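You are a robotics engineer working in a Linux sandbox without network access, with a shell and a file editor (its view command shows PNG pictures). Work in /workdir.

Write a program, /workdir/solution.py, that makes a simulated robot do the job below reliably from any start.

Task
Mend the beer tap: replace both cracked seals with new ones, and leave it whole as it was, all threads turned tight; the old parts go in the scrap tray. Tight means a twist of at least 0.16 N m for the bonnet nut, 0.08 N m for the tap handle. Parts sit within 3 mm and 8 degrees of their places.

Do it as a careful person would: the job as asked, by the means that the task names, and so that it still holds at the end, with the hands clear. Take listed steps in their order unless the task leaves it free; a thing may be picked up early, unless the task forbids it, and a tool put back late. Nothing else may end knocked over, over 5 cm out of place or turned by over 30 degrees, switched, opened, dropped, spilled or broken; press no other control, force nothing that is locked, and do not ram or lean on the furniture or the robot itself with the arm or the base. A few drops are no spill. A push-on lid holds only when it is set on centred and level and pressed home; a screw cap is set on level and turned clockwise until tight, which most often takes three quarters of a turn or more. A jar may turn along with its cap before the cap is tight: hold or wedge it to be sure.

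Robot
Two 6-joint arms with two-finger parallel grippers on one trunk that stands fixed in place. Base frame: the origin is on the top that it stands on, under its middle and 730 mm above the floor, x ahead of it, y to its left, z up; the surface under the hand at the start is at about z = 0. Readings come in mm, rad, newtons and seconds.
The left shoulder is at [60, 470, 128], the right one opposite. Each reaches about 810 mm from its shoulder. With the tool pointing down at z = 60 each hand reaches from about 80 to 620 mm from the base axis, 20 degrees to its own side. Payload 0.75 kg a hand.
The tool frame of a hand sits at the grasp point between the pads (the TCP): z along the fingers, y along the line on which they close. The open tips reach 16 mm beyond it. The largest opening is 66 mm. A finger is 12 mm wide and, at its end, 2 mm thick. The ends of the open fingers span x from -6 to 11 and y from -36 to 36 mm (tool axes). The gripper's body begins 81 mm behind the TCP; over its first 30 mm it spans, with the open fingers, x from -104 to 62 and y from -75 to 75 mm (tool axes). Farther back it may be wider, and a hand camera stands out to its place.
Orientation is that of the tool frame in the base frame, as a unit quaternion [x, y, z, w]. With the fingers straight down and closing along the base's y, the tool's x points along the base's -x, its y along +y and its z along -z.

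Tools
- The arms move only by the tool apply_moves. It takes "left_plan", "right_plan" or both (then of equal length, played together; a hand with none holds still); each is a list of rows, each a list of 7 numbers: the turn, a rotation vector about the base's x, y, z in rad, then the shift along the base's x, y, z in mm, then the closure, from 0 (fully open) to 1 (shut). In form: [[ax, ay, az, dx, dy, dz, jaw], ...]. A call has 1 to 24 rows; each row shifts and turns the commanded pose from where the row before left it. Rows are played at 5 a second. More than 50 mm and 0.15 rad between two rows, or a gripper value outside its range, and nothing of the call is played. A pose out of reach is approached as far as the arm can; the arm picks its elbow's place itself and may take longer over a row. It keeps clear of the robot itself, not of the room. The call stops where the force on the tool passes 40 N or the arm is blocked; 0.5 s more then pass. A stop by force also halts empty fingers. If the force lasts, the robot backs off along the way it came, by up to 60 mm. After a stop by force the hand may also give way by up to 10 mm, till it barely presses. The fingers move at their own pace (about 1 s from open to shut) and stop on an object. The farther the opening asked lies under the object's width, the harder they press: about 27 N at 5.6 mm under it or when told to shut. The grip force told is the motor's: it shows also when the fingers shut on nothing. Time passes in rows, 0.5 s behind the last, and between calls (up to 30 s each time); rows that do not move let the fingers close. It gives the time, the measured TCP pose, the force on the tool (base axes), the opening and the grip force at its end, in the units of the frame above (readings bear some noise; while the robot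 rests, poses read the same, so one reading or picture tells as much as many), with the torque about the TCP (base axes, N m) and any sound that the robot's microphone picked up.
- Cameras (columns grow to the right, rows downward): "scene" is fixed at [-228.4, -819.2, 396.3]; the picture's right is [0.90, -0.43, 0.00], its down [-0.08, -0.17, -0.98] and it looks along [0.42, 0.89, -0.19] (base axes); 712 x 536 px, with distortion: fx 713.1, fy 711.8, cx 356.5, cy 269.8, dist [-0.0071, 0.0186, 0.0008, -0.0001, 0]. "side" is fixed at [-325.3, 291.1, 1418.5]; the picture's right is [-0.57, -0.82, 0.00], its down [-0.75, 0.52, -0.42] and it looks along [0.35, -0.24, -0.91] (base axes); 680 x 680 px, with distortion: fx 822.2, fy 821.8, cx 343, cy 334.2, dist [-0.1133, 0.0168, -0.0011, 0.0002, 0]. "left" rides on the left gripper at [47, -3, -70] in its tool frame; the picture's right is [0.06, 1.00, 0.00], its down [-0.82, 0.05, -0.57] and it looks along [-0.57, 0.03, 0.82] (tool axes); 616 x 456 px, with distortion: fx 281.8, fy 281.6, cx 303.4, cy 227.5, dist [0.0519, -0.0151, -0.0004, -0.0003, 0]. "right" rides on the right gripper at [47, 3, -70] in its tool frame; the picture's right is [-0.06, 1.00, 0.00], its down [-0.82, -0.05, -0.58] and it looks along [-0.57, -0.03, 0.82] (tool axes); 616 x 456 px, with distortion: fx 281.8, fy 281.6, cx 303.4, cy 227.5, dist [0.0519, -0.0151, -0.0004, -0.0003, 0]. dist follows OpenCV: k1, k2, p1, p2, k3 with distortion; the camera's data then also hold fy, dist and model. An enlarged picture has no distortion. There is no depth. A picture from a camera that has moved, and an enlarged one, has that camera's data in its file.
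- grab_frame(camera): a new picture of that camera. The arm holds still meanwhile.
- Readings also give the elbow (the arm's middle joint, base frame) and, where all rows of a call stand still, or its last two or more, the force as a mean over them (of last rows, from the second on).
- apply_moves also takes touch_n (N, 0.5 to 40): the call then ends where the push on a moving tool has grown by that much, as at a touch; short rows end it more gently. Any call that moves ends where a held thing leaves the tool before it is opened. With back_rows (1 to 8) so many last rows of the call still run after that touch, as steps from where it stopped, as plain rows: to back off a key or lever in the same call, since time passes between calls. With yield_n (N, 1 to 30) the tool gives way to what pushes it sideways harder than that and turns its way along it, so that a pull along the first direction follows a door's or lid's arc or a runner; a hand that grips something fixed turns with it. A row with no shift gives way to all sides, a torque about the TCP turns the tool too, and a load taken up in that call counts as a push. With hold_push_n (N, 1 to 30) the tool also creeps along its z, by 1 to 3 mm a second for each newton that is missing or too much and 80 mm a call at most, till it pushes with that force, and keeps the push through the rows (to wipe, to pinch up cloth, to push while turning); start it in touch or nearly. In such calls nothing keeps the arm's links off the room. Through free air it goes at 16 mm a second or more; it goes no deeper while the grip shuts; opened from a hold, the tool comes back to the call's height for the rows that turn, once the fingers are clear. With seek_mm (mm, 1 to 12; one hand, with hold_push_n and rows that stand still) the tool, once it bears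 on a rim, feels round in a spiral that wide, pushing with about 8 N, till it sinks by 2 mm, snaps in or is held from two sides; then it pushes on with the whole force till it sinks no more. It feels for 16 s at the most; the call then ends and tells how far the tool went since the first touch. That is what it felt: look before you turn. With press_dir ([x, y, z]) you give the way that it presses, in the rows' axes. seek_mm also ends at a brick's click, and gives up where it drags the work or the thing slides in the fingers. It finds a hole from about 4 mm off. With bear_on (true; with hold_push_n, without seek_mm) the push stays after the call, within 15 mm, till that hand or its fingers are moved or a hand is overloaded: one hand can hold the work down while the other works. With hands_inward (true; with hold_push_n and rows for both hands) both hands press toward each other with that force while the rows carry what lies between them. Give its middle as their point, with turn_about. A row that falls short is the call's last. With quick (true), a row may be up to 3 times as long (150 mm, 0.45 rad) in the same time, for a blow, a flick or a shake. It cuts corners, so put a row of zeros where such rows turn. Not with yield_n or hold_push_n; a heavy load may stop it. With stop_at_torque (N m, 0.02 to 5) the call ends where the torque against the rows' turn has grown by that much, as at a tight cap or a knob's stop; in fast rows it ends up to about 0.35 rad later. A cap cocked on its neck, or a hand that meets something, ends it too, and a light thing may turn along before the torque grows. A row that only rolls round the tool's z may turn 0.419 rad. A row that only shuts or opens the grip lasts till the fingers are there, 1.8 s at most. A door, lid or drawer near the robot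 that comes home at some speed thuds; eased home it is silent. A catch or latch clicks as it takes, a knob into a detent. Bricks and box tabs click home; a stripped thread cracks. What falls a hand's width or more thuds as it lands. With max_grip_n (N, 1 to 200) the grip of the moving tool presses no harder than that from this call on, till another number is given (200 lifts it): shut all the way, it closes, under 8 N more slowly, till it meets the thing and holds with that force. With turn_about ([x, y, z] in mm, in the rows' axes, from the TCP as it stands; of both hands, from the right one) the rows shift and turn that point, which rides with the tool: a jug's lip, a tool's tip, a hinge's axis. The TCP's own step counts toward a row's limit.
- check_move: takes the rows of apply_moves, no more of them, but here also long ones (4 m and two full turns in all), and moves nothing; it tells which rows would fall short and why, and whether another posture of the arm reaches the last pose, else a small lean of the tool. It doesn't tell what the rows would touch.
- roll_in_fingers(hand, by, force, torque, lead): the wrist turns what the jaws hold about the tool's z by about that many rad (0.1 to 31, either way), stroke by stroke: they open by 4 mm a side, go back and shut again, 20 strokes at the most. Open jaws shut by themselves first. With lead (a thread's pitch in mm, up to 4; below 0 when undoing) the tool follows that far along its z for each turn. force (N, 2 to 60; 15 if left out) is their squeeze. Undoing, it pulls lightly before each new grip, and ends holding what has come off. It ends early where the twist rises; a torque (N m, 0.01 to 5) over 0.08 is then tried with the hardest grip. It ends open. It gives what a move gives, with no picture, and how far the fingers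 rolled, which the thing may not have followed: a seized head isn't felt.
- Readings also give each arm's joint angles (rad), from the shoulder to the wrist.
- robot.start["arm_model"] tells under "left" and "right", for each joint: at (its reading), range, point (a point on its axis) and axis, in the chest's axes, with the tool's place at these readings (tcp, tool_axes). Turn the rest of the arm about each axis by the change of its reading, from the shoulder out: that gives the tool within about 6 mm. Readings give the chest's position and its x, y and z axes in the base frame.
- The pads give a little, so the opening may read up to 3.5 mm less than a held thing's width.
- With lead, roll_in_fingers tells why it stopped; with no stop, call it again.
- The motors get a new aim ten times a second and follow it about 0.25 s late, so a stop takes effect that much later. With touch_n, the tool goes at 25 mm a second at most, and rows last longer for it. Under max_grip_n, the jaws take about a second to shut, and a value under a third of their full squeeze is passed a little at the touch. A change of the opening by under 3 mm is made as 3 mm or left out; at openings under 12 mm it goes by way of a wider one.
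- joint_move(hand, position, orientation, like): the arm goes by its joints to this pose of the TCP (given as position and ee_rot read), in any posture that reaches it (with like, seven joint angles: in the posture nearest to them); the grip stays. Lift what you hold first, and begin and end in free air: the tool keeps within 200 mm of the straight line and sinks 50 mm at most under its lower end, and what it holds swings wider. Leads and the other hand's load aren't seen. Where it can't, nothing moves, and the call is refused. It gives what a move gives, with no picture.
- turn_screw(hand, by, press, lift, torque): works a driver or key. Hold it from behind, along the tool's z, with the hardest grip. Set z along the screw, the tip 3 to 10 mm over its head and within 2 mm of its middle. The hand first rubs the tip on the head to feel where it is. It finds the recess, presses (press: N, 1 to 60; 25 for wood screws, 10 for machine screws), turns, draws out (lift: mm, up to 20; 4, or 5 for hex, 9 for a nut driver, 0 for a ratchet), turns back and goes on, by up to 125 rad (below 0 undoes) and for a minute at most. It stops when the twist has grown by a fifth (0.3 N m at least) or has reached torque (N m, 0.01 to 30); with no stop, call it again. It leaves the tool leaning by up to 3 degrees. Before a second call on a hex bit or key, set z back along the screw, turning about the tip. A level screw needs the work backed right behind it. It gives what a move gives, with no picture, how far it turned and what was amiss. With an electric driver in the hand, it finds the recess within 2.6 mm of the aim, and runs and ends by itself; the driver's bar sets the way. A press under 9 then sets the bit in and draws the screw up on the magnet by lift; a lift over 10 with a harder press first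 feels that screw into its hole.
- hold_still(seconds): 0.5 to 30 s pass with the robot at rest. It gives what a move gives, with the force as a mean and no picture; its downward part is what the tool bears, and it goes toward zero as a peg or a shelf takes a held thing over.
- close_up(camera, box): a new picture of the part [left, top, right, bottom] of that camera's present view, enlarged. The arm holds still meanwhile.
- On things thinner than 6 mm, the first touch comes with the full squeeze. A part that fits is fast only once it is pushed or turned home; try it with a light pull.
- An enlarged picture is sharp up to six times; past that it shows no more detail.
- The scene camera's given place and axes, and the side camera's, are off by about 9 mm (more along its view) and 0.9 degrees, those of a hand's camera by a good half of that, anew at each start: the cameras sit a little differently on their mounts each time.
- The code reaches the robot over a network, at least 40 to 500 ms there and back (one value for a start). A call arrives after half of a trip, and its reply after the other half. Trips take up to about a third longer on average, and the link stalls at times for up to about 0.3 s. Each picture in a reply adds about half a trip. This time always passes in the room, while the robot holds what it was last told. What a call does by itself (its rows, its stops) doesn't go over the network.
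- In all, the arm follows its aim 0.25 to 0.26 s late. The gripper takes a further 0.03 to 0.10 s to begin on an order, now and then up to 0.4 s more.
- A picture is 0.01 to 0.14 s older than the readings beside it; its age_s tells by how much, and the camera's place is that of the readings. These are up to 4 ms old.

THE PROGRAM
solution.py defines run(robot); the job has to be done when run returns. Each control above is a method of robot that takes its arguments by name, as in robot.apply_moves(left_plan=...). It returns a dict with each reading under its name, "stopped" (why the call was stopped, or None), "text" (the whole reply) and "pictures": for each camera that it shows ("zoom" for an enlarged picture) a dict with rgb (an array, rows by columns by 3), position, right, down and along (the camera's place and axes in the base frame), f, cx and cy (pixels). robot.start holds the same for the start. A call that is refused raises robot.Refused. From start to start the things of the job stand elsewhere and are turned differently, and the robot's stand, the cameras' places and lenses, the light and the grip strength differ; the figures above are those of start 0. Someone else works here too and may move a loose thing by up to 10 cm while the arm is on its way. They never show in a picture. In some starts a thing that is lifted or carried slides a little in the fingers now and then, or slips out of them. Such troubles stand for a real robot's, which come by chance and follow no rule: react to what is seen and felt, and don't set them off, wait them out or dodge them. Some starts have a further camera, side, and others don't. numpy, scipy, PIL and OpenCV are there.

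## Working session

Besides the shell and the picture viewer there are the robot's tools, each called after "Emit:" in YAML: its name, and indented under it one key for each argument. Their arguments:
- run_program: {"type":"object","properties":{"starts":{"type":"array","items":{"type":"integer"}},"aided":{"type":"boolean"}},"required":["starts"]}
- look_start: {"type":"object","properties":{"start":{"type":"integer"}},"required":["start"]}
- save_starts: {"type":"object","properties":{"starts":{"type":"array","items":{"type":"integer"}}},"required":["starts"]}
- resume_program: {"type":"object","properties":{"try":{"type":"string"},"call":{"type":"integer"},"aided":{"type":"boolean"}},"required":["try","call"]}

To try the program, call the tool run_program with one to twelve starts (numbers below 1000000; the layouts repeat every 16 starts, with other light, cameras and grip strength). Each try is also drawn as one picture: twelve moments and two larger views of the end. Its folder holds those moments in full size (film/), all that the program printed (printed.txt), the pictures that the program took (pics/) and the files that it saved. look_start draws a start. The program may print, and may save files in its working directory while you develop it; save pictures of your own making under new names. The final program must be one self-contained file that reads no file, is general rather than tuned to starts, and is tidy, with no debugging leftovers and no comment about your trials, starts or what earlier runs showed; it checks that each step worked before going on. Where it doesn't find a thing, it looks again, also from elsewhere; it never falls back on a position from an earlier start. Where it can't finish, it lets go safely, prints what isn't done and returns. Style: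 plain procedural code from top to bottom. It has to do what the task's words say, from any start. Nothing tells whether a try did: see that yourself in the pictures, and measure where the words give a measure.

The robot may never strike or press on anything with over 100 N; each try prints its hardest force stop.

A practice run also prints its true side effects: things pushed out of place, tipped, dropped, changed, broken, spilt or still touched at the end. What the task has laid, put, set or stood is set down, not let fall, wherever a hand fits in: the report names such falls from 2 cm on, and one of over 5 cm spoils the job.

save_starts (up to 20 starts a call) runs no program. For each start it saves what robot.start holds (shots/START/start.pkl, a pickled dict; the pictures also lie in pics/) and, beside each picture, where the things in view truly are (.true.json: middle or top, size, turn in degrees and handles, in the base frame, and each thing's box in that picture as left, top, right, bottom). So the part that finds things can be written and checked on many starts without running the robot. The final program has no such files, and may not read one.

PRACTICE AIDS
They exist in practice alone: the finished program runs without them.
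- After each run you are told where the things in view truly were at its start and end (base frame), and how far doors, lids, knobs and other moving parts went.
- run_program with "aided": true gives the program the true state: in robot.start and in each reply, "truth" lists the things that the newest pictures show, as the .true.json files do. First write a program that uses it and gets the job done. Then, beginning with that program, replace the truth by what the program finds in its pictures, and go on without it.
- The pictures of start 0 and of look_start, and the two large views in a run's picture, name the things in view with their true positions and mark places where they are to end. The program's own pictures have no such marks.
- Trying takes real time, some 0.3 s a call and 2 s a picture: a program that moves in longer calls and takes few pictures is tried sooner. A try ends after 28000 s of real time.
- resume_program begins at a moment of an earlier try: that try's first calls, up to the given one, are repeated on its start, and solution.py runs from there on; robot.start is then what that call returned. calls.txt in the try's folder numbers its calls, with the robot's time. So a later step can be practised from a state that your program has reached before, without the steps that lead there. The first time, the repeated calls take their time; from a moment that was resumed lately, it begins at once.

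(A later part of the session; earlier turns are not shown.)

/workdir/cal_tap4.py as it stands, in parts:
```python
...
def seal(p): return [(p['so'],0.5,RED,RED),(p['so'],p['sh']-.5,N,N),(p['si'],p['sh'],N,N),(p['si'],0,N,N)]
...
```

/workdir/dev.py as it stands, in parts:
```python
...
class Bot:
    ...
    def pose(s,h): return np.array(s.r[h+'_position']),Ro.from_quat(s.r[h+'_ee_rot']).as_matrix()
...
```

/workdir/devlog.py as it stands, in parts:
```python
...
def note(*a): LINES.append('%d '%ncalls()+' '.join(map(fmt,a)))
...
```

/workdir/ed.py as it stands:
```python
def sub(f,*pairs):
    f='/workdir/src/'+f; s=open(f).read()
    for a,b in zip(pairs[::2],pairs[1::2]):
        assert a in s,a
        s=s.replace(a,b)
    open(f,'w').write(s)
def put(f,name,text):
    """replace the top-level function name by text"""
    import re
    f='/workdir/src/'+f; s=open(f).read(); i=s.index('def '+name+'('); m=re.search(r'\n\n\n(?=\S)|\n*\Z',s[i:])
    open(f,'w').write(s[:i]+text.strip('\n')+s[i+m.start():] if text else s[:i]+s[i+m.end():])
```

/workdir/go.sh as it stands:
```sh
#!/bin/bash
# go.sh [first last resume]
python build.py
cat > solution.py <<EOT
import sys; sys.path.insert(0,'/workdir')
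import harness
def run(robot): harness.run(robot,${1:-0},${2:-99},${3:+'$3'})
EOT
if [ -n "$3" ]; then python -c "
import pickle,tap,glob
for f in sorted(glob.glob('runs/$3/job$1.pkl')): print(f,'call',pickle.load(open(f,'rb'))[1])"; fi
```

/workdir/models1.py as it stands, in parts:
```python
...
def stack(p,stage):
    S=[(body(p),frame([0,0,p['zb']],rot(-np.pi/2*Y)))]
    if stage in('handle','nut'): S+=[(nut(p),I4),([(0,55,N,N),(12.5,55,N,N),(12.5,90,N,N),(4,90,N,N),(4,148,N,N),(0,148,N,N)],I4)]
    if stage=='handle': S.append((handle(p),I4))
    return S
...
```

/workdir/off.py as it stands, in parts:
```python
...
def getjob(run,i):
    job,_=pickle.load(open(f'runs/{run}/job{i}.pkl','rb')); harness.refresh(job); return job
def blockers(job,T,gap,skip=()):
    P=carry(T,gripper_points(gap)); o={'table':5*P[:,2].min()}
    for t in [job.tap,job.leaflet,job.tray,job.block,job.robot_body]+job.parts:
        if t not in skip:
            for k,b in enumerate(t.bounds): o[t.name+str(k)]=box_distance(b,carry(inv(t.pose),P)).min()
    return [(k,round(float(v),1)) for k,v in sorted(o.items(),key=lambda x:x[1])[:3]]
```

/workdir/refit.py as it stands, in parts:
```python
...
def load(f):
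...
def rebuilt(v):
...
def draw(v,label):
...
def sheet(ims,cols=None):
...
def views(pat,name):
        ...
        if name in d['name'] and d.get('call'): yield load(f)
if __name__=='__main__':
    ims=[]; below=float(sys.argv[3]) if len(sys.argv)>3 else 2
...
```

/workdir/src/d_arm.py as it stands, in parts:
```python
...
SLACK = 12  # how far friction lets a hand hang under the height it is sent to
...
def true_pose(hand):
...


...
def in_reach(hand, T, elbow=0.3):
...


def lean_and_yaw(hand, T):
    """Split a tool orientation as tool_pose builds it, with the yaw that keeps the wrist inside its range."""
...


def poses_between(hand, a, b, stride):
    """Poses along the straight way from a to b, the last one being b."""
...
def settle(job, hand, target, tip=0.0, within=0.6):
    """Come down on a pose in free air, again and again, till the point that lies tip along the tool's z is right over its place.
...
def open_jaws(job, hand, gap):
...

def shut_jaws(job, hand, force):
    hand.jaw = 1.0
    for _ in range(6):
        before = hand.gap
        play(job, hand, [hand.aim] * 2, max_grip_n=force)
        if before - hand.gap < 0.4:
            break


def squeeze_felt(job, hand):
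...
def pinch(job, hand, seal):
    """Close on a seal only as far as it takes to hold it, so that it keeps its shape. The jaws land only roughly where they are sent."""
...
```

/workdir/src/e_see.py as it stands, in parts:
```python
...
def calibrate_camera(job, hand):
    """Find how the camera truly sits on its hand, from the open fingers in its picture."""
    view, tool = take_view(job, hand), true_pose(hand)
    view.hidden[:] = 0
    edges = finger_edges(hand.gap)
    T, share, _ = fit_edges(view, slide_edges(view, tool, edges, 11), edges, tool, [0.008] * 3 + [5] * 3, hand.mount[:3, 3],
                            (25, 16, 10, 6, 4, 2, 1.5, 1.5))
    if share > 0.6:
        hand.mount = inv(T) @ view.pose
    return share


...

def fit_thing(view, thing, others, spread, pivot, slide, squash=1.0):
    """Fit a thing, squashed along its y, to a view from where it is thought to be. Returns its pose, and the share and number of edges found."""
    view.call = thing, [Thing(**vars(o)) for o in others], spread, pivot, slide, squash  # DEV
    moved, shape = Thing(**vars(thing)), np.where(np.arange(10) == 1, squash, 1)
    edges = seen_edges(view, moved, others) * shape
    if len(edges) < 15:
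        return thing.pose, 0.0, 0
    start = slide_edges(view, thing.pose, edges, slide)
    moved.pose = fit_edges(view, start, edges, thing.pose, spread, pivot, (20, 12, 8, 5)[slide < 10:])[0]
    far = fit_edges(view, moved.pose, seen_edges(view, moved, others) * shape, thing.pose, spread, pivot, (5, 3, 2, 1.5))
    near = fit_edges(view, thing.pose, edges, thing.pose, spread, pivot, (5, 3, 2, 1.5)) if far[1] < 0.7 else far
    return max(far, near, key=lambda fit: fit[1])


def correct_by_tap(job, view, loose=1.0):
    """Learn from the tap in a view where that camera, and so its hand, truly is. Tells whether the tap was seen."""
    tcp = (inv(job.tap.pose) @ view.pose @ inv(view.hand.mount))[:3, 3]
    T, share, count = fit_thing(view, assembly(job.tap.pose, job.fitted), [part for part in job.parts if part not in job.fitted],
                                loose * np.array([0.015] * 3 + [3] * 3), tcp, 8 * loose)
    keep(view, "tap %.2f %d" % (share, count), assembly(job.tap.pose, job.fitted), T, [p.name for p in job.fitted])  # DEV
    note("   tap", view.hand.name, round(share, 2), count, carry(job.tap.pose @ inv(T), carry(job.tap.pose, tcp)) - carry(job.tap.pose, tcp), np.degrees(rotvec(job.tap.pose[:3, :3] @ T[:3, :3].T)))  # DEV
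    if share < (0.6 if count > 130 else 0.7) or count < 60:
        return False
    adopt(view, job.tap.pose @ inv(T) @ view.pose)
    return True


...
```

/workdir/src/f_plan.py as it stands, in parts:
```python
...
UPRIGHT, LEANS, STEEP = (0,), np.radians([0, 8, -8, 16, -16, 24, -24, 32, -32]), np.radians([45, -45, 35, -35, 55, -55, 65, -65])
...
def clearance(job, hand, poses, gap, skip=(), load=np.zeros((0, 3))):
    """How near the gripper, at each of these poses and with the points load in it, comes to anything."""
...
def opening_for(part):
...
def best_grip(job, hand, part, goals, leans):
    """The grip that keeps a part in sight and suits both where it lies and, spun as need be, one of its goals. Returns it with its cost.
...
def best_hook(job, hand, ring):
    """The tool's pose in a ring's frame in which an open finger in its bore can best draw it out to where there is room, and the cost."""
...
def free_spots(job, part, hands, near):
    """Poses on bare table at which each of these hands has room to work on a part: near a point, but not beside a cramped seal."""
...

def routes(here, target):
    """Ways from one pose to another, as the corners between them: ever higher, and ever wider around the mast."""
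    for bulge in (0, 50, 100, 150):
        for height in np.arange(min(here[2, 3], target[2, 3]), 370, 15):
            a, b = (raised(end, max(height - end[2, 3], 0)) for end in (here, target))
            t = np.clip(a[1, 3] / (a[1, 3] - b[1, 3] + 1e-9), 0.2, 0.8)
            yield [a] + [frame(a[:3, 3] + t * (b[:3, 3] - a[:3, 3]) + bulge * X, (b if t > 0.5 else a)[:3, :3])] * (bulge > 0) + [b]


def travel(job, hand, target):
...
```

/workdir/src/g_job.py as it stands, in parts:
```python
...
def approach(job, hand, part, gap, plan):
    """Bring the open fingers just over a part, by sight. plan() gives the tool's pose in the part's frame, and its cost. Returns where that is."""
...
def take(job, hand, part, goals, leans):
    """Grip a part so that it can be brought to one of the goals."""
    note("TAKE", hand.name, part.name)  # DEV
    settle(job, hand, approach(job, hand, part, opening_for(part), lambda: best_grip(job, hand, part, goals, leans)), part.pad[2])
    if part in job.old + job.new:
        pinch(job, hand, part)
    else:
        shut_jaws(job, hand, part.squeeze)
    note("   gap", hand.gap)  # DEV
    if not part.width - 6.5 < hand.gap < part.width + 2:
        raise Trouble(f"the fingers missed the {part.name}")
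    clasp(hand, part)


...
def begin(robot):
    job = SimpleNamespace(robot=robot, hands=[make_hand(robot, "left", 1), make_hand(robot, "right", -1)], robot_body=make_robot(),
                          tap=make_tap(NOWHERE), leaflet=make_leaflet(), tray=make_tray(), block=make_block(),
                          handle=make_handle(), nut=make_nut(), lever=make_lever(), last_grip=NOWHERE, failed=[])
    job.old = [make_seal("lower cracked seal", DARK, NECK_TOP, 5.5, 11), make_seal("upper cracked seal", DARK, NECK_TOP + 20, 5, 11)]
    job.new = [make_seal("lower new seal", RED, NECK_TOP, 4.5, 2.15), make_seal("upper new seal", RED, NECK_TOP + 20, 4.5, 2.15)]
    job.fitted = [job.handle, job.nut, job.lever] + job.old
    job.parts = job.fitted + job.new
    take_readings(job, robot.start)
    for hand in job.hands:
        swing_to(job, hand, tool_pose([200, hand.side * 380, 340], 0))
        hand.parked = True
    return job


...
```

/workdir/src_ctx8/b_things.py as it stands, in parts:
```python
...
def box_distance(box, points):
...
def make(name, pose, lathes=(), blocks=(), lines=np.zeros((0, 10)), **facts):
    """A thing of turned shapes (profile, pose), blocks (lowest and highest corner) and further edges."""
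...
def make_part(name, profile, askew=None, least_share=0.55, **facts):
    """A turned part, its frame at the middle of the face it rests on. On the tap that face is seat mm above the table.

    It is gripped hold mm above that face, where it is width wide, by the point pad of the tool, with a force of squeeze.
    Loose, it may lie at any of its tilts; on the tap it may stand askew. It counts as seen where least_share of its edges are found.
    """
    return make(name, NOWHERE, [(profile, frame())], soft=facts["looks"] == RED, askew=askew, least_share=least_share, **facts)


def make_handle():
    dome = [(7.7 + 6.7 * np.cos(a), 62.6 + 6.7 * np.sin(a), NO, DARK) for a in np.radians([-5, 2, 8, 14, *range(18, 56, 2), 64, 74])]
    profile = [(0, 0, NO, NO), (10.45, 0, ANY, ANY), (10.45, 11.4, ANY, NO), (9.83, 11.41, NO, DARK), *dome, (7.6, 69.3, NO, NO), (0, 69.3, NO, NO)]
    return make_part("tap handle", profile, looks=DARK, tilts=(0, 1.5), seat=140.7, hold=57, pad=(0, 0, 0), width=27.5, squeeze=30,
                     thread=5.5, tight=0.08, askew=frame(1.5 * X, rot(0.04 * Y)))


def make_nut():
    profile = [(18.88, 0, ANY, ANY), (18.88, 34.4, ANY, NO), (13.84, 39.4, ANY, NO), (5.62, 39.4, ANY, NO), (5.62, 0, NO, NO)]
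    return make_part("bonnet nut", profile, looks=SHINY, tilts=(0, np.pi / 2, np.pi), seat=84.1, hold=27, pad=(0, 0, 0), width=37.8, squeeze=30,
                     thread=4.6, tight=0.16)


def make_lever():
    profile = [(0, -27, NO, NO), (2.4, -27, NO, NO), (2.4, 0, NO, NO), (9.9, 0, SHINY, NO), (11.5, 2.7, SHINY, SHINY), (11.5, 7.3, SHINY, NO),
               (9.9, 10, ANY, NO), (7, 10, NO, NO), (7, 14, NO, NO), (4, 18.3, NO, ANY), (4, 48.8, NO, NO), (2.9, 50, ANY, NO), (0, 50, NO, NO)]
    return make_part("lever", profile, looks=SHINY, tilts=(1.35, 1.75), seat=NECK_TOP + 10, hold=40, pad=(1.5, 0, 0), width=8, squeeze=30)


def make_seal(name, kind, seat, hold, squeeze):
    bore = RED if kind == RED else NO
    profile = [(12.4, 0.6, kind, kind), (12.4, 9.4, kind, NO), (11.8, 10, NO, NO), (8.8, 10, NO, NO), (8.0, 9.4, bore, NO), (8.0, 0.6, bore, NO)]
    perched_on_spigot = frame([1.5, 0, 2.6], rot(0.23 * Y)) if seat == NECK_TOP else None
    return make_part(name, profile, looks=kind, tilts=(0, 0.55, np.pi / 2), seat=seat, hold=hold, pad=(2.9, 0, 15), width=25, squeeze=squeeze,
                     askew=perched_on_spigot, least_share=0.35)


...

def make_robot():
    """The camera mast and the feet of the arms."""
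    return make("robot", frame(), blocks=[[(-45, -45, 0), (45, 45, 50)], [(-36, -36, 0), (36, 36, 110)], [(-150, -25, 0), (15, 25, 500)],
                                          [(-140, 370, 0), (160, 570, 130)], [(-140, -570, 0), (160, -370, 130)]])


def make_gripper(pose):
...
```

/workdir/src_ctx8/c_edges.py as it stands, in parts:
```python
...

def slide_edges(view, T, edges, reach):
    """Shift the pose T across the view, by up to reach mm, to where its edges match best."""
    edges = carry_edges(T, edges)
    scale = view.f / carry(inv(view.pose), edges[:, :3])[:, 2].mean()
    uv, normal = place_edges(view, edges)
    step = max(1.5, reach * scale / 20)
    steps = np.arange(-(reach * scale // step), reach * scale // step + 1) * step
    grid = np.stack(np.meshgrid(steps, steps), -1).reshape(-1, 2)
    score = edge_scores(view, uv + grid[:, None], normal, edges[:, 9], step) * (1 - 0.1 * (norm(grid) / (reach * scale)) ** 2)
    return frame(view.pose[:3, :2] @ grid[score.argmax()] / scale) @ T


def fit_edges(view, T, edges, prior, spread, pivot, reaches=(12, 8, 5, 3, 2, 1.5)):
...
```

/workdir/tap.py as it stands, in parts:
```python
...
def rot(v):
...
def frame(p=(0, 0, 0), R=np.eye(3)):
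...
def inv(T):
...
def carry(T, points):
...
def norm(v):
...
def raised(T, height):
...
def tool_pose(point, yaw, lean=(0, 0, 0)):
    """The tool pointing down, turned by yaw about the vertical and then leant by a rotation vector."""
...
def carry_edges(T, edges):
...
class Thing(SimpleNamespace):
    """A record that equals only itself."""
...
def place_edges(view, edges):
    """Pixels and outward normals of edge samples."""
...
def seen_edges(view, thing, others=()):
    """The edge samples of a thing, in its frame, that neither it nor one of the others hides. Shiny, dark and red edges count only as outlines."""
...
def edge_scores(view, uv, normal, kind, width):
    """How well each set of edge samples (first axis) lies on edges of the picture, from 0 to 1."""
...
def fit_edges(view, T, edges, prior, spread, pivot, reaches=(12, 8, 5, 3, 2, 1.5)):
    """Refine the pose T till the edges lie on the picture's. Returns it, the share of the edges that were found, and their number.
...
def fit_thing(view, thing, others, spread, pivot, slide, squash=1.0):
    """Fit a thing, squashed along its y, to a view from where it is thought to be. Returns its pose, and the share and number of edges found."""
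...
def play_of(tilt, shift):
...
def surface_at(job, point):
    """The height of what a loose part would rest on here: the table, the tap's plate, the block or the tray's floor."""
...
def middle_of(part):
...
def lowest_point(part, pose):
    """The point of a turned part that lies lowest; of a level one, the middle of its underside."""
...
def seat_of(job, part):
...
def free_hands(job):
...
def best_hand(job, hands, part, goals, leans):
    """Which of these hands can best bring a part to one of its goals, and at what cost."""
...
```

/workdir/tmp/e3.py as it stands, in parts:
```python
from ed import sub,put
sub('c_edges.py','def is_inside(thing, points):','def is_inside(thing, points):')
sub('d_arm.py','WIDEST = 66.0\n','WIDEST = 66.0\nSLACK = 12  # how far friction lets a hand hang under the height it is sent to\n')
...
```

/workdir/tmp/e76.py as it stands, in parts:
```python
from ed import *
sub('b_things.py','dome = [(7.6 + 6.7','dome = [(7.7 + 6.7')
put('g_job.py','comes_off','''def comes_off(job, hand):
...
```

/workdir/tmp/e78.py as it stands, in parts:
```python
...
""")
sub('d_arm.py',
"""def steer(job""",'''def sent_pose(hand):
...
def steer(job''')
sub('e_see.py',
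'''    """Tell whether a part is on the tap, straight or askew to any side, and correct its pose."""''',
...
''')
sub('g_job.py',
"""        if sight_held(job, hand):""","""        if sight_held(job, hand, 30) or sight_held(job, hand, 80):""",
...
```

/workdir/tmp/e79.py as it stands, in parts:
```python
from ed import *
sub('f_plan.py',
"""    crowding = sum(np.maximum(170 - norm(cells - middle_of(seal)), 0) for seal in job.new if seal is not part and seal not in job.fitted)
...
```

```bash
cd /workdir; cat > tmp/r1.py <<'E'
from refit import *
import tap
ims=[]
for v in views('06[567]_*/view_0[12]*','upper cracked'):
    if 'held' in v.label or 'loose' in v.label: continue
    a=rebuilt(v); T,share,n=fit_thing(v,*a)
    tag=v.file.split('/')[1][4:]+' '+v.file.split('_')[-2]
    print(tag,round(share,2),n,(T[:3,3]-a[0].pose[:3,3]).round(1),end=' | ')
    if share<0.5:
        fit_edges(v,T,seen_edges(v,Thing(**{**vars(a[0]),'pose':T}),a[1]),T,play_of(.001,.01),a[3],(2,))
        ims.append(draw(v,'%s %.2f %d'%(tag,share,n)))
sheet(ims[:20])
E
./py tmp/r1.py
```

```text
start12 0193 0.91 53 [-0.1  1.  -0.9] | start12 0201 0.93 53 [-0.1  0.1  0. ] | start14 0190 0.81 47 [ 0.3 -1.2 -0.3] | start14 0197 0.81 47 [-0.1 -0.3 -0.2] | start15 0192 0.6 35 [ 0.4  1.5 -0.3] | start15 0199 0.59 33 [-0.1 -0.2 -0.1] | start23 0197 0.67 39 [-0.7 -0.8 -0.4] | start23 0204 0.79 46 [ 0.3  0.2 -0.1] | start4 0188 0.75 42 [-0.6 -0.5 -0.8] | start4 0195 0.76 45 [0.6 0.3 0. ] | start16 0201 0.71 41 [-0.1 -2.1 -0.3] | start16 0208 0.86 49 [ 0.1  0.2 -0.4] | start17 0201 0.67 39 [-0.4 -0.1 -0.2] | start17 0208 0.8 45 [ 0.1 -0.2 -0.3] | start19 0197 0.71 41 [-0.2 -0.5 -0.3] | start19 0204 0.86 49 [ 0.3  0.  -0.2] | start21 0193 0.81 46 [-0.4 -0.7 -0.5] | start21 0201 0.84 49 [ 0.7  0.2 -0.2]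 | start24 0203 0.78 45 [ 0.6 -0.2 -0.7] | start24 0210 0.83 48 [ 0.1 -0.2 -0.1] | start25 0195 0.64 37 [-0.7 -1.6 -0.5] | start25 0202 0.77 44 [0.3 0.2 0. ] | start26 0202 0.86 63 [-0.3  0.9  0.1] | start26 0209 0.75 54 [0.2 0.2 0.1] | start27 0194 0.74 42 [-0.1  1.6 -0.5] | start27 0203 0.74 43 [-0.2 -0.  -0.2] | start19 0198 0.81 47 [-0.6 -0.8 -0.3] | start19 0205 0.81 47 [ 0.4 -0.3 -0.1] | start34 0200 0.72 41 [-0.5  0.3 -0.4] | start34 0207 0.74 42 [ 0.2 -0.1  0.1] | start35 0207 0.67 39 [-0.8 -0.9 -0.4] | start35 0214 0.82 47 [0.4 0.3 0.1] | start38 0244 0.65 37 [-1.  -0.4 -0.6] | start38 0252 0.75 43 [0.6 0.  0.2] | start40 0199 0.6 35 [-0.2 -1.3 -0.7] | start40 0206 0.78 45 [0.  0.3 0.1] | start42 0202 0.24 17 [-0.3  2.5  0.2] | start42 0211 0.59 34 [-0.9  1.4  0.2] | start42 0221 0.88 52 [ 0.8 -0.5 -0.9] | start42 0230 0.93 53 [0.1 0.3 0.4] | start43 0209 0.67 38 [-0.6  0.9 -0.5] | start43 0218 0.84 48 [ 0.6 -1.  -0.1] | start45 0214 0.36 21 [ 1.   2.2 -0.4] | start45 0223 0.81 46 [-0.5  1.1 -0.6] | start45 0233 0.91 52 [ 0.3  0.1 -0.1] | start45 0240 0.93 54 [0.2 0.2 0.2] | 
```

View /workdir/tmp/m.png

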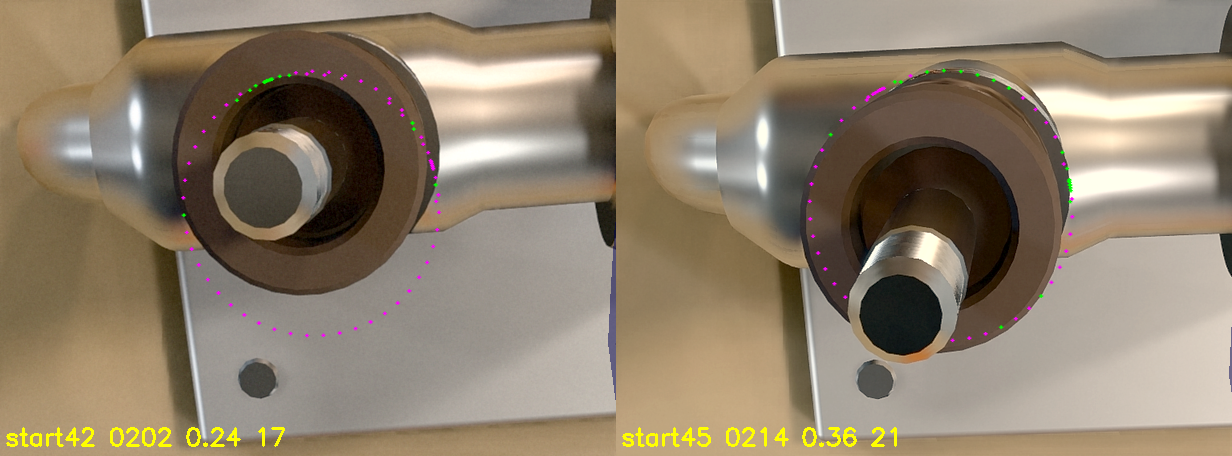

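```bash
cd /workdir; cat > tmp/r2.py <<'E'
from refit import *
import tap,time
def slides(view, T, edges, reach, n, deep):
    edges = carry_edges(T, edges)
    depth = carry(inv(view.pose), edges[:, :3])[:, 2]
    scale = view.f / depth.mean()
    uv, normal = place_edges(view, edges)
    step = max(1.5, reach * scale / 20)
    steps = np.arange(-(reach * scale // step), reach * scale // step + 1) * step
    grid = np.stack(np.meshgrid(steps, steps), -1)
    g=grid.reshape(-1,2)
    gain=(depth.mean()/depth)[:,None] if deep else 1
    score = (edge_scores(view, uv + g[:, None]*gain, normal, edges[:, 9], step) * (1 - 0.1 * (norm(g) / (reach * scale)) ** 2)).reshape(grid.shape[:2]).astype(np.float32)
    peaks=(score==cv2.dilate(score,np.ones((5,5))))
    best=grid[peaks][np.argsort(-score[peaks])[:n]]
    return [frame(view.pose[:3, :2] @ b / scale) @ T for b in best]
def fit_from(view,thing,others,spread,pivot,slide,start,edges):
    moved=Thing(**vars(thing))
    moved.pose = fit_edges(view, start, edges, thing.pose, spread, pivot, (20, 12, 8, 5)[slide < 10:])[0]
    return fit_edges(view, moved.pose, seen_edges(view, moved, others), thing.pose, spread, pivot, (5, 3, 2, 1.5))
if __name__=='__main__':
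  tot=0
  for f in sorted(glob.glob('runs/06[567]_*/view_*.pkl')):
    d=pickle.load(open(f,'rb'))
    if d['name']!='tap' or not d.get('call'): continue
    tot+=1
    sh,n=d['label'].split()[1:3]
    if float(sh)>=0.7 or int(n)<50: continue
    v=load(f); a=rebuilt(v)[:5]; edges=seen_edges(v,a[0],a[1]); out=[]
    for deep in (0,1):
        out.append([round(fit_from(v,*a,s,edges)[1],2) for s in slides(v,a[0].pose,edges,a[4],3,deep)])
    print(f.split('/')[1],f.split('_')[-2],sh,n,a[4],*[[float(x) for x in o] for o in out])
  print(tot)
E
time ./py tmp/r2.py
```

```text
065_start19 0040 0.56 110 8.0 [0.56, 0.56, 0.71] [0.7, 0.55, 0.56]
065_start19 0047 0.31 138 8.0 [0.3, 0.29, 0.9] [0.22, 0.21, 0.9]
065_start19 0081 0.40 90 8.0 [0.93, 0.39, 0.93] [0.38, 0.94, 0.91]
065_start19 0130 0.20 64 8.0 [0.18, 0.18, 0.16] [0.2, 0.19, 0.15]
065_start19 0208 0.24 75 8.0 [0.24, 0.14, 0.21] [0.23, 0.14, 0.24]
065_start19 0342 0.17 60 8.0 [0.13, 0.21, 0.19] [0.13, 0.19, 0.21]
065_start19 0402 0.22 69 8.0 [0.22, 0.22, 0.22] [0.21, 0.22, 0.22]
065_start19 0476 0.25 78 8.0 [0.24, 0.22, 0.25] [0.24, 0.24, 0.22]
065_start19 0536 0.22 70 8.0 [0.22, 0.19, 0.27] [0.22, 0.2, 0.27]
065_start19 0610 0.20 64 8.0 [0.2, 0.16, 0.19] [0.21, 0.16, 0.18]
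065_start4 0031 0.32 123 12.0 [0.32, 0.59, 0.47] [0.31, 0.59, 0.43]
065_start4 0031 0.37 190 32 [0.35, 0.37, 0.38] [0.37, 0.37, 0.42]
065_start4 0045 0.34 149 8.0 [0.35, 0.18, 0.21] [0.18, 0.2, 0.17]
066_start16 0206 0.69 246 8.0 [0.69, 0.64, 0.65] [0.69, 0.65, 0.61]
066_start16 0414 0.59 148 8.0 [0.58, 0.51, 0.43] [0.5, 0.44, 0.49]
066_start16 0414 0.53 137 24 [0.54, 0.42, 0.43] [0.54, 0.45, 0.42]
066_start17 0397 0.31 72 8.0 [0.31, 0.41, 0.29] [0.31, 0.3, 0.32]
066_start17 0397 0.34 104 24 [0.34, 0.83, 0.3] [0.83, 0.34, 0.17]
066_start17 0471 0.53 55 12.0 [0.52, 0.51] [0.52, 0.5]
066_start17 0471 0.57 79 12.0 [0.57] [0.57]
066_start17 0471 0.57 79 32 [0.51, 0.57, 0.51] [0.51, 0.57, 0.58]
066_start19 0040 0.59 118 8.0 [0.6, 0.58, 0.62] [0.71, 0.6, 0.63]
066_start19 0040 0.61 121 24 [0.61, 0.3, 0.27] [0.91, 0.61, 0.6]
066_start19 0472 0.60 148 8.0 [0.6, 0.74, 0.47] [0.6, 0.74, 0.74]
066_start24 0237 0.37 150 8.0 [0.37, 0.34, 0.27] [0.37, 0.35, 0.38]
066_start24 0428 0.59 59 8.0 [0.58, 0.13, 0.24] [0.14, 0.29, 0.29]
066_start24 0454 0.57 127 8.0 [0.58, 0.38, 0.36] [0.38, 0.63, 0.4]
066_start26 0031 0.33 73 12.0 [0.32] [0.32]
066_start26 0031 0.36 154 32 [0.39, 0.3, 0.37] [0.38, 0.36, 0.37]
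066_start27 0335 0.64 76 8.0 [0.64, 0.7, 0.7] [0.64, 0.48, 0.48]
067_start19 0040 0.59 115 8.0 [0.58, 0.57, 0.72] [0.58, 0.73, 0.73]
067_start19 0047 0.31 138 8.0 [0.3, 0.31, 0.89] [0.88, 0.89, 0.88]
067_start19 0429 0.55 135 8.0 [0.55, 0.76, 0.36] [0.55, 0.76, 0.59]
067_start19 0429 0.60 148 24 [0.61, 0.3, 0.22] [0.61, 0.35, 0.27]
067_start19 0435 0.61 145 8.0 [0.61, 0.36, 0.27] [0.86, 0.34, 0.35]
067_start19 0467 0.63 137 8.0 [0.65, 0.86, 0.35] [0.64, 0.35, 0.36]
067_start19 0493 0.61 108 8.0 [0.62, 0.88, 0.32] [0.61, 0.88, 0.32]
067_start19 0493 0.59 106 24 [0.57, 0.3, 0.25] [0.57, 0.29, 0.21]
067_start19 0503 0.67 156 8.0 [0.66, 0.49, 0.31] [0.66, 0.89, 0.35]
067_start19 0513 0.61 137 8.0 [0.62, 0.48, 0.38] [0.62, 0.92, 0.27]
067_start19 0523 0.64 149 8.0 [0.64, 0.28, 0.32] [0.64, 0.88, 0.25]
067_start35 0040 0.67 140 8.0 [0.67, 0.8, 0.27] [0.84, 0.67, 0.26]
067_start35 0047 0.32 145 8.0 [0.31, 0.87, 0.37] [0.24, 0.87, 0.37]
067_start40 0233 0.38 160 8.0 [0.39, 0.2, 0.24] [0.39, 0.33, 0.2]
067_start40 0441 0.36 61 8.0 [0.36, 0.31, 0.28] [0.32, 0.36, 0.31]
067_start40 0479 0.19 74 8.0 [0.2, 0.24, 0.19] [0.21, 0.18, 0.17]
067_start42 0200 0.54 177 8.0 [0.54, 0.42, 0.57] [0.54, 0.35, 0.45]
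067_start42 0200 0.59 193 24 [0.58, 0.37, 0.45] [0.55, 0.29, 0.31]
067_start42 0515 0.67 215 8.0 [0.66, 0.39, 0.57] [0.54, 0.38, 0.38]
1013
real	0m36.517s
user	0m36.283s
sys	0m1.001s
```

```bash
cd /workdir; cat > tmp/e80.py <<'E'
from ed import *
put('c_edges.py','slide_edges','''def slide_edges(view, T, edges, reach):
    """The pose T shifted across the view, by up to reach mm, to the three places where its edges match best."""
    edges = carry_edges(T, edges)
    scales = view.f / carry(inv(view.pose), edges[:, :3])[:, 2:]
    uv, normal = place_edges(view, edges)
    step = max(1.5 / np.median(scales), reach / 20)
    steps = np.arange(-(reach // step), reach // step + 1) * step
    grid = np.stack(np.meshgrid(steps, steps), -1).reshape(-1, 2)
    scores = edge_scores(view, uv + grid[:, None] * scales, normal, edges[:, 9], step * np.median(scales)) * (1 - 0.1 * (norm(grid) / reach) ** 2)
    peaks = np.flatnonzero(scores == cv2.dilate(scores.reshape(len(steps), -1), np.ones((5, 5))).ravel())
    return [frame(view.pose[:3, :2] @ grid[i]) @ T for i in peaks[np.argsort(-scores[peaks])[:3]]]
''')
put('e_see.py','fit_thing','''def fit_thing(view, thing, others, spread, pivot, slide, squash=1.0):
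    """Fit a thing, squashed along its y, to a view from where it is thought to be. Returns its pose, and the share and number of edges found."""
    view.call = thing, [Thing(**vars(o)) for o in others], spread, pivot, slide, squash  # DEV
    moved, shape = Thing(**vars(thing)), np.where(np.arange(10) == 1, squash, 1)
    edges = seen_edges(view, moved, others) * shape
    if len(edges) < 15:
        return thing.pose, 0.0, 0
    fits = []
    for start in slide_edges(view, thing.pose, edges, slide)[:1 if slide < 5 else 3]:
        moved.pose = fit_edges(view, start, edges, thing.pose, spread, pivot, (20, 12, 8, 5)[slide < 10:])[0]
        fits.append(fit_edges(view, moved.pose, seen_edges(view, moved, others) * shape, thing.pose, spread, pivot, (5, 3, 2, 1.5)))
        if fits[-1][1] > 0.75:
            break
    else:
        fits.append(fit_edges(view, thing.pose, edges, thing.pose, spread, pivot, (5, 3, 2, 1.5)))
    best = max(fits, key=lambda fit: fit[1]); fit_edges(view, best[0], seen_edges(view, Thing(**{**vars(thing), "pose": best[0]}), others) * shape, best[0], play_of(1e-4, 1e-3), pivot, (1.5,))  # DEV
    return max(fits, key=lambda fit: fit[1])
''')
sub('e_see.py',"slide_edges(view, tool, edges, 11), edges","slide_edges(view, tool, edges, 11)[0], edges",
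"""        hand.mount = inv(T) @ view.pose
    return share
""","""        hand.mount = inv(T) @ view.pose
    note("   camera", share, (inv(tool) @ T)[:3, 3])  # DEV
""",
"if share < (0.6 if count > 130 else 0.7) or count < 60:","if share < (0.65 if count > 130 else 0.7) or count < 60:")
put('d_arm.py','pinch','''def pinch(job, hand, seal, pose):
    """Close on a seal only as far as it takes to hold it, so that it keeps its shape. The jaws land only roughly where they are sent."""
    gap = seal.width - 3.6
    for _ in range(6):
        open_jaws(job, hand, seal.width + 8)
        if true_pose(hand)[2, 3] > pose[2, 3] + 2:
            settle(job, hand, pose, seal.pad[2])
        open_jaws(job, hand, gap)
        loose = squeeze_felt(job, hand) < 1.4
        note("   pinch", gap, hand.gap, hand.squeeze)  # DEV
        if not loose and hand.gap > seal.width - 4.8:
            break
        gap += -0.5 if loose else 0.5
''')
sub('g_job.py',
"""    settle(job, hand, approach(job, hand, part, opening_for(part), lambda: best_grip(job, hand, part, goals, leans)), part.pad[2])
    if part in job.old + job.new:
        pinch(job, hand, part)
    else:
        shut_jaws(job, hand, part.squeeze)
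""","""    pose = approach(job, hand, part, opening_for(part), lambda: best_grip(job, hand, part, goals, leans))
    settle(job, hand, pose, part.pad[2])
    if part in job.old + job.new:
        pinch(job, hand, part, pose)
    else:
        shut_jaws(job, hand)
""","shut_jaws(job, hand, part.squeeze)","shut_jaws(job, hand)",
"NECK_TOP, 5.5, 11)","NECK_TOP, 5.5)","NECK_TOP + 20, 5, 11)","NECK_TOP + 20, 5)","4.5, 2.15)","4.5)")
sub('d_arm.py',"def shut_jaws(job, hand, force):","def shut_jaws(job, hand):","max_grip_n=force","max_grip_n=30")
sub('b_things.py',", with a force of squeeze.",".","width=27.5, squeeze=30,","width=27.5,","width=37.8, squeeze=30,","width=37.8,","width=8, squeeze=30)","width=8)",
"def make_seal(name, kind, seat, hold, squeeze):","def make_seal(name, kind, seat, hold):","width=25, squeeze=squeeze,","width=25,")
put('f_plan.py','routes','''def routes(here, target):
    """Ways from one pose to another, as the corners between them: ever higher, and ever wider around the mast, turning early or late."""
    for bulge in (0, 50, 100, 150):
        for height in np.arange(min(here[2, 3], target[2, 3]), 370, 15):
            a, b = (raised(end, max(height - end[2, 3], 0)) for end in (here, target))
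            t = np.clip(a[1, 3] / (a[1, 3] - b[1, 3] + 1e-9), 0.2, 0.8)
            for end in (b, a) if bulge else [None]:
                yield [a, frame(a[:3, 3] + t * (b[:3, 3] - a[:3, 3]) + bulge * X, end[:3, :3]), b] if bulge else [a, b]
''')
E
./py tmp/e80.py && ./go.sh && python undef.py; cat > tmp/h3.py <<'E'
from off import *
import dev
job=getjob('067_start19',9); hand=job.hands[0]
target=tool_pose([80,53.2,58.2],np.radians(-180)); here=true_pose(hand); print(here[:3,3],np.degrees(lean_and_yaw(hand,here)[1]),np.degrees(lean_and_yaw(hand,target)[1]))
res=[]
for route in routes(here,target):
    poses = route[:1] + [T for a, b in zip(route, route[1:]) for T in poses_between(hand, a, b, 15)]
    places = np.array(poses)[:, :2, 3]
    enough = np.minimum(20, 2.5 + 0.3 * np.minimum(norm(places - places[0]), norm(places - places[-1])))
    spare = clearance(job, hand, [raised(T, -SLACK) for T in poses], 66, [hand.held]) - enough
    i=spare.argmin()
    res.append((round(min(spare.min(),0)-100*np.mean([not in_reach(hand, T, 0.25) for T in poses]),1),round(spare.min(),1),np.array(route)[:,:3,3].round().tolist(),poses[i][:3,3],blockers(job,raised(poses[i],-SLACK),66)[:1]))
for r in sorted(res,key=lambda r:-r[0])[:5]: print(r)
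import pickle
s=pickle.load(open('shots/0/start.pkl','rb'))
print([(j['range']) for j in s['arm_model']['left']['joints']] if 'joints' in s['arm_model']['left'] else s['arm_model']['left'])
p=s['pictures']['side']
for uv in [(135,575),(195,565),(172,520),(120,515),(80,605),(160,680),(212,650),(560,297),(503,275),(532,252),(580,250),(607,290),(640,345),(615,385),(375,455),(349,455),(405,455)]:
    ray=np.array(p['right'])*(uv[0]-p['cx'])/p['f']+np.array(p['down'])*(uv[1]-p['cy'])/p['f']
    r2=ray@ray; ray=ray*(1+0.1133*r2)+np.array(p['along']); print(uv,(np.array(p['position'])+ray*(8-p['position'][2])/ray[2])[:2])
E
./py tmp/h3.py
```

```text
unused top set()
[178.   13.8 184.2] 88.7517548399 -180.0
(np.float64(-15.2), np.float64(-15.2), [[178.0, 14.0, 184.0], [308.0, 22.0, 183.0], [80.0, 53.0, 178.0]], array([122.8,  47.3, 179.1]), [('robot2', 0.3)])
(np.float64(-15.2), np.float64(-15.2), [[178.0, 14.0, 193.0], [308.0, 22.0, 193.0], [80.0, 53.0, 193.0]], array([122.8,  47.3, 193.2]), [('robot2', 0.3)])
(np.float64(-15.2), np.float64(-15.2), [[178.0, 14.0, 208.0], [308.0, 22.0, 208.0], [80.0, 53.0, 208.0]], array([122.8,  47.3, 208.2]), [('robot2', 0.3)])
(np.float64(-16.1), np.float64(-16.1), [[178.0, 14.0, 184.0], [258.0, 22.0, 180.0], [80.0, 53.0, 163.0]], array([121.2,  45.9, 167.1]), [('robot2', -1.1)])
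(np.float64(-16.1), np.float64(-16.1), [[178.0, 14.0, 184.0], [258.0, 22.0, 183.0], [80.0, 53.0, 178.0]], array([121.2,  45.9, 179.3]), [('robot2', -1.1)])
{'at': [0.00175, -0.33318, 0.0, 1.58755, -0.00227, 1.90031, -0.00384], 'range': [[-3.05433, 3.05433], [-1.81514, 1.22173], [0.0, 0.0], [0.03491, 3.10669], [-3.05433, 3.05433], [-1.8326, 2.19911], [-3.05433, 3.05433]], 'point': [[60.0, 470.0, -48.0], [60.0, 470.0, 0.0], [60.0, 470.0, 0.0], [18.1, 470.1, 303.0], [208.2, 469.7, 365.3], [303.2, 469.6, 396.4], [301.9, 469.8, 291.7]], 'axis': [[0.0, 0.0, -1.0], [0.0017, 1.0, 0.0], [0.0, 0.0, 0.0], [0.0017, 1.0, 0.0], [-0.9503, 0.0016, -0.3113], [0.001, 1.0, 0.0021], [0.0131, -0.0022, 0.9999]], 'slides': [False, False, False, False, False, False, False], 'tcp': [300.7, 470.0, 196.7], 'tool_axes': [[-0.9999, 0.004, 0.0123], [0.0041, 1.0, 0.0021], [-0.0123, 0.0022, -0.9999]]}
(135, 575) [ 43.2 463.5]
(195, 565) [  0.5 370.1]
(172, 520) [ 89.1 363.7]
(120, 515) [147.7 435. ]
(80, 605) [ 51.6 565.8]
(160, 680) [-126.3  513.1]
(212, 650) [-133.4  418.3]
(560, 297) [  37.1 -473.4]
(503, 275) [ 138.4 -412.2]
(532, 252) [ 145.9 -493.9]
(580, 250) [  94.4 -577.6]
(607, 290) [  -4.3 -561.1]
(640, 345) [-129.  -533.3]
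(615, 385) [-161.8 -437.5]
(375, 455) [-14.7   7.2]
(349, 455) [11.6 45.1]
(405, 455) [-45.1 -36.6]
```

```bash
cd /workdir; cat > tmp/e81.py <<'E'
from ed import *
put('f_plan.py','routes','''def routes(hand, here, target):
    """Ways from one pose to another, as the corners between them: ever higher, and ever wider around the mast, turning early or late."""
    for bulge in (None, 50 * X, 100 * X, 60 * hand.side * Y, 150 * X, 120 * hand.side * Y):
        for height in np.arange(min(here[2, 3], target[2, 3]), 370, 15):
            a, b = (raised(end, max(height - end[2, 3], 0)) for end in (here, target))
            if bulge is None:
                yield [a, b]
            else:
                t = np.clip(a[1, 3] / (a[1, 3] - b[1, 3] + 1e-9), 0.2, 0.8) if bulge[0] else 0.5
                yield from ([a, frame(a[:3, 3] + t * (b[:3, 3] - a[:3, 3]) + bulge, end[:3, :3]), b] for end in (b, a))
''')
sub('f_plan.py',"routes(here, target):\n        poses","routes(hand, here, target):\n        poses")
put('b_things.py','make_robot','''def make_robot():
    """The camera mast and the feet of the arms."""
    mast = [[(-45, -45, 0), (45, 45, 50)], [(-36, -36, 0), (36, 36, 110)], [(-150, -25, 0), (15, 25, 500)]]
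    foot = np.array([[(-45, -104, 0), (165, 104, 14)], [(0, -60, 0), (120, 60, 160)], [(-150, -55, 0), (0, 55, 85)]])
    return make("robot", frame(), blocks=[*mast, *(foot + 470 * Y), *(foot - 470 * Y)])
''')
E
./py tmp/e81.py && ./go.sh; sed -i 's/routes(here,target)/routes(hand,here,target)/; /^import pickle/,$d' tmp/h3.py; ./py tmp/h3.py | cut -c1-200
cat > mc.py <<'E'
from off import *
import sys,time
from multiprocessing import Pool
RUNS='066_start16 066_start17 067_start34 067_start35 065_start4 066_start21 067_start38 065_start23 066_start24 066_start25 066_start26 066_start27 065_start12 067_start45 065_start14 065_start15'.split()
def place(job,part,rng,tilt):
    p0=middle_of(part)
    for _ in range(100):
        a=rng.uniform(0,7); p=p0+rng.uniform(30,100)*np.array([np.cos(a),np.sin(a),0])
        T=frame(R=rot(rng.uniform(0,7)*Z)@rot(tilt*Y))@frame(-part.bounds[0].mean(0))
        T=frame([p[0],p[1],surface_at(job,p)-lowest_point(part,T)[2]])@T
        r,z=np.array([row[:2] for row in part.lathes[0][0]]).T
        pts=carry(T,[[ri*np.cos(b),ri*np.sin(b),zi] for ri,zi in zip(r,z) for b in np.arange(12)*np.pi/6])+0.7*Z
        if all(box_distance(b,carry(inv(t.pose),pts)).min()>0.1 for t in [job.tap,job.leaflet,job.tray,job.block,job.robot_body]+job.parts if t is not part for b in t.bounds): return T
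def one(args):
    run,step,tilt,seed=args
    job=getjob(run,step); job.hands[0].parked=job.hands[1].parked=True
    part={7:job.new[0],9:job.new[1],10:job.nut,11:job.handle}[step]
    part.pose=place(job,part,np.random.default_rng(seed),tilt)
    goals=[raised(seat_of(job,part),getattr(part,'thread',0))]; hands=free_hands(job); leans=LEANS if step<10 else UPRIGHT
    direct=best_hand(job,hands,part,goals,leans)[1]
    move=hook=np.inf
    if direct>22:
        spots = list(islice(free_spots(job, part, hands[-1:] + free_hands(job), (job.tap.pose[:3, 3] + part.pose[:3, 3]) / 2), 8))
        move=best_hand(job,hands,part,spots[:1],LEANS if tilt<0.9 else STEEP)[1]
        if step<10 and tilt<0.9 and move>22: hook=min(best_hook(job,h,part)[1] for h in hands)
    m=middle_of(part)
    near=sorted((round(min(float(box_distance(b,carry(inv(t.pose),m))) for b in t.bounds)),t.name) for t in [job.tap,job.leaflet,job.tray,job.block,job.robot_body]+job.parts if t is not part)[:2]
    return args,m[:2].round(),direct,move,hook,near
if __name__=='__main__':
    step,tilt,n=int(sys.argv[1]),float(sys.argv[2]),int(sys.argv[3])
    R=Pool(2).map(one,[(r,step,tilt,1000*i+k) for i,r in enumerate(RUNS) for k in range(n)])
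    bad=[r for r in R if min(r[2:5])>60]
    print(step,tilt,'n',len(R),'direct',sum(r[2]<22 for r in R),'bad',len(bad))
    for r in bad[:14]: print('  ',r[0][0],r[0][3],r[1],r[5])
E
export OMP_NUM_THREADS=1; time (for a in "7 0" "9 0" "10 0" "11 0"; do ./py mc.py $a 6; done)
```

```text
[178.   13.8 184.2] 88.7517548399 -180.0
(np.float64(0.0), np.float64(1.4), [[178.0, 14.0, 193.0], [129.0, 154.0, 193.0], [80.0, 53.0, 193.0]], array([162.1,  59. , 193.2]), [('lever0', 18.2)])
(np.float64(0.0), np.float64(3.7), [[178.0, 14.0, 208.0], [129.0, 154.0, 208.0], [80.0, 53.0, 208.0]], array([ 80. ,  53.2, 208.2]), [('robot2', 6.2)])
(np.float64(0.0), np.float64(3.7), [[178.0, 14.0, 223.0], [129.0, 154.0, 223.0], [80.0, 53.0, 223.0]], array([ 80. ,  53.2, 223.2]), [('robot2', 6.2)])
(np.float64(0.0), np.float64(3.7), [[178.0, 14.0, 238.0], [129.0, 154.0, 238.0], [80.0, 53.0, 238.0]], array([ 80. ,  53.2, 238.2]), [('robot2', 6.2)])
(np.float64(0.0), np.float64(3.7), [[178.0, 14.0, 253.0], [129.0, 154.0, 253.0], [80.0, 53.0, 253.0]], array([ 80. ,  53.2, 253.2]), [('robot2', 6.2)])
7 0.0 n 96 direct 76 bad 11
   066_start16 1 [22. 67.] [(22, 'robot'), (89, 'tap')]
   065_start4 4001 [318. 168.] [(46, 'upper new seal'), (56, 'leaflet')]
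   065_start4 4003 [289. 166.] [(40, 'upper new seal'), (58, 'leaflet')]
   065_start4 4004 [274. 172.] [(35, 'upper new seal'), (68, 'spares block')]
   066_start21 5001 [267. 202.] [(17, 'upper new seal'), (82, 'spares block')]
   066_start21 5005 [270. 185.] [(24, 'upper new seal'), (87, 'spares block')]
   065_start12 12001 [ 52. 208.] [(62, 'bonnet nut'), (128, 'tap handle')]
   065_start12 12004 [ 23. 196.] [(93, 'bonnet nut'), (145, 'tap')]
   065_start12 12005 [ 56. 203.] [(62, 'bonnet nut'), (123, 'tap handle')]
   067_start45 13005 [134. 223.] [(80, 'bonnet nut'), (124, 'tap handle')]
   065_start15 15005 [223. 106.] [(7, 'tap'), (69, 'spares block')]
9 0.0 n 96 direct 88 bad 6
   066_start16 2 [146. -64.] [(7, 'tap'), (58, 'lever')]
   066_start17 1002 [152.  10.] [(7, 'tap'), (59, 'lever')]
   067_start35 3001 [176.  30.] [(7, 'tap'), (58, 'lever')]
   067_start35 3004 [183. -14.] [(7, 'tap'), (58, 'lever')]
   066_start27 11000 [183.  61.] [(7, 'tap'), (58, 'lever')]
   065_start15 15001 [184.  42.] [(7, 'tap'), (58, 'lever')]
10 0.0 n 96 direct 94 bad 1
   067_start34 2000 [72.  1.] [(27, 'robot'), (53, 'tap')]
11 0.0 n 96 direct 94 bad 0
real	1m48.806s
user	3m5.784s
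sys	0m1.145s
```

```bash
cd /workdir; cat slides.py | head -30; cat > tmp/s1.py <<'E'
import glob,pickle,numpy as np
for d in sorted(glob.glob('runs/0[3-9]*_*')):
    try: L=pickle.load(open(d+'/log.pkl','rb'))
    except Exception: continue
    ev=[]; last={}
    for i,(n,k,r) in enumerate(L):
        if not isinstance(r,dict): continue
        if 'left the tool' in r.get('text',''): ev.append(('LEFT',i))
        if r.get('sound'): ev.append((str(r['sound'])[:20],i))
    if ev: print(d[5:],len(L),ev)
E
./py tmp/s1.py; ls runs | wc -l
```

```text
"""largest change of a held thing's true place relative to the tool, per hold"""
import pickle,glob,sys,numpy as np
from scipy.spatial.transform import Rotation as R
for d in sorted(glob.glob('runs/'+sys.argv[1])):
    try: L=pickle.load(open(d+'/log.pkl','rb'))
    except: continue
    if len(L)<400: continue
    N=[l.split() for l in open(d+'/notes.txt') if 'in hand' in l or 'TAKE' in l]
    out=[]; last=None
    for l in N:
        if 'TAKE' in l: name=' '.join(l[3:]); last=None; continue
        v=np.array([float(x.strip('[]')) for x in l[5:11]]); 
        if last is not None and name!='lever' and (np.abs(v-last)[:3].max()>2.5 or np.abs(v-last)[3:].max()>5): out.append(f'{l[0]} {name} {np.round(v-last,0)[[0,2,4]]}')
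        if last is not None and name=='lever' and np.abs(v-last)[3:].max()>4: out.append(f'{l[0]} {name} {np.round(v-last,0)[[0,2,4]]}')
        last=v
    S=[(i,r['sound']) for i,(n,k,r) in enumerate(L) if r.get('sound')]
    print(d[5:],out,S[:4])
039_start14 21 [('LEFT', 7)]
044_start0 209 [('LEFT', 207)]
047_start6 602 [('LEFT', 219)]
051_start3 701 [('LEFT', 247), ('LEFT', 610), ('LEFT', 686), ('LEFT', 700)]
053_start3 324 [('LEFT', 139)]
054_start1 507 [('LEFT', 217)]
054_start4 341 [('LEFT', 220)]
057_start13 686 [('LEFT', 266)]
057_start2 672 [('LEFT', 257)]
057_start3 559 [('LEFT', 295), ('LEFT', 324), ('LEFT', 353)]
057_start7 725 [('LEFT', 297), ('LEFT', 329)]
058_start3 233 [('LEFT', 173), ('LEFT', 216), ('LEFT', 228)]
065_start19 625 [('LEFT', 74)]
137
```

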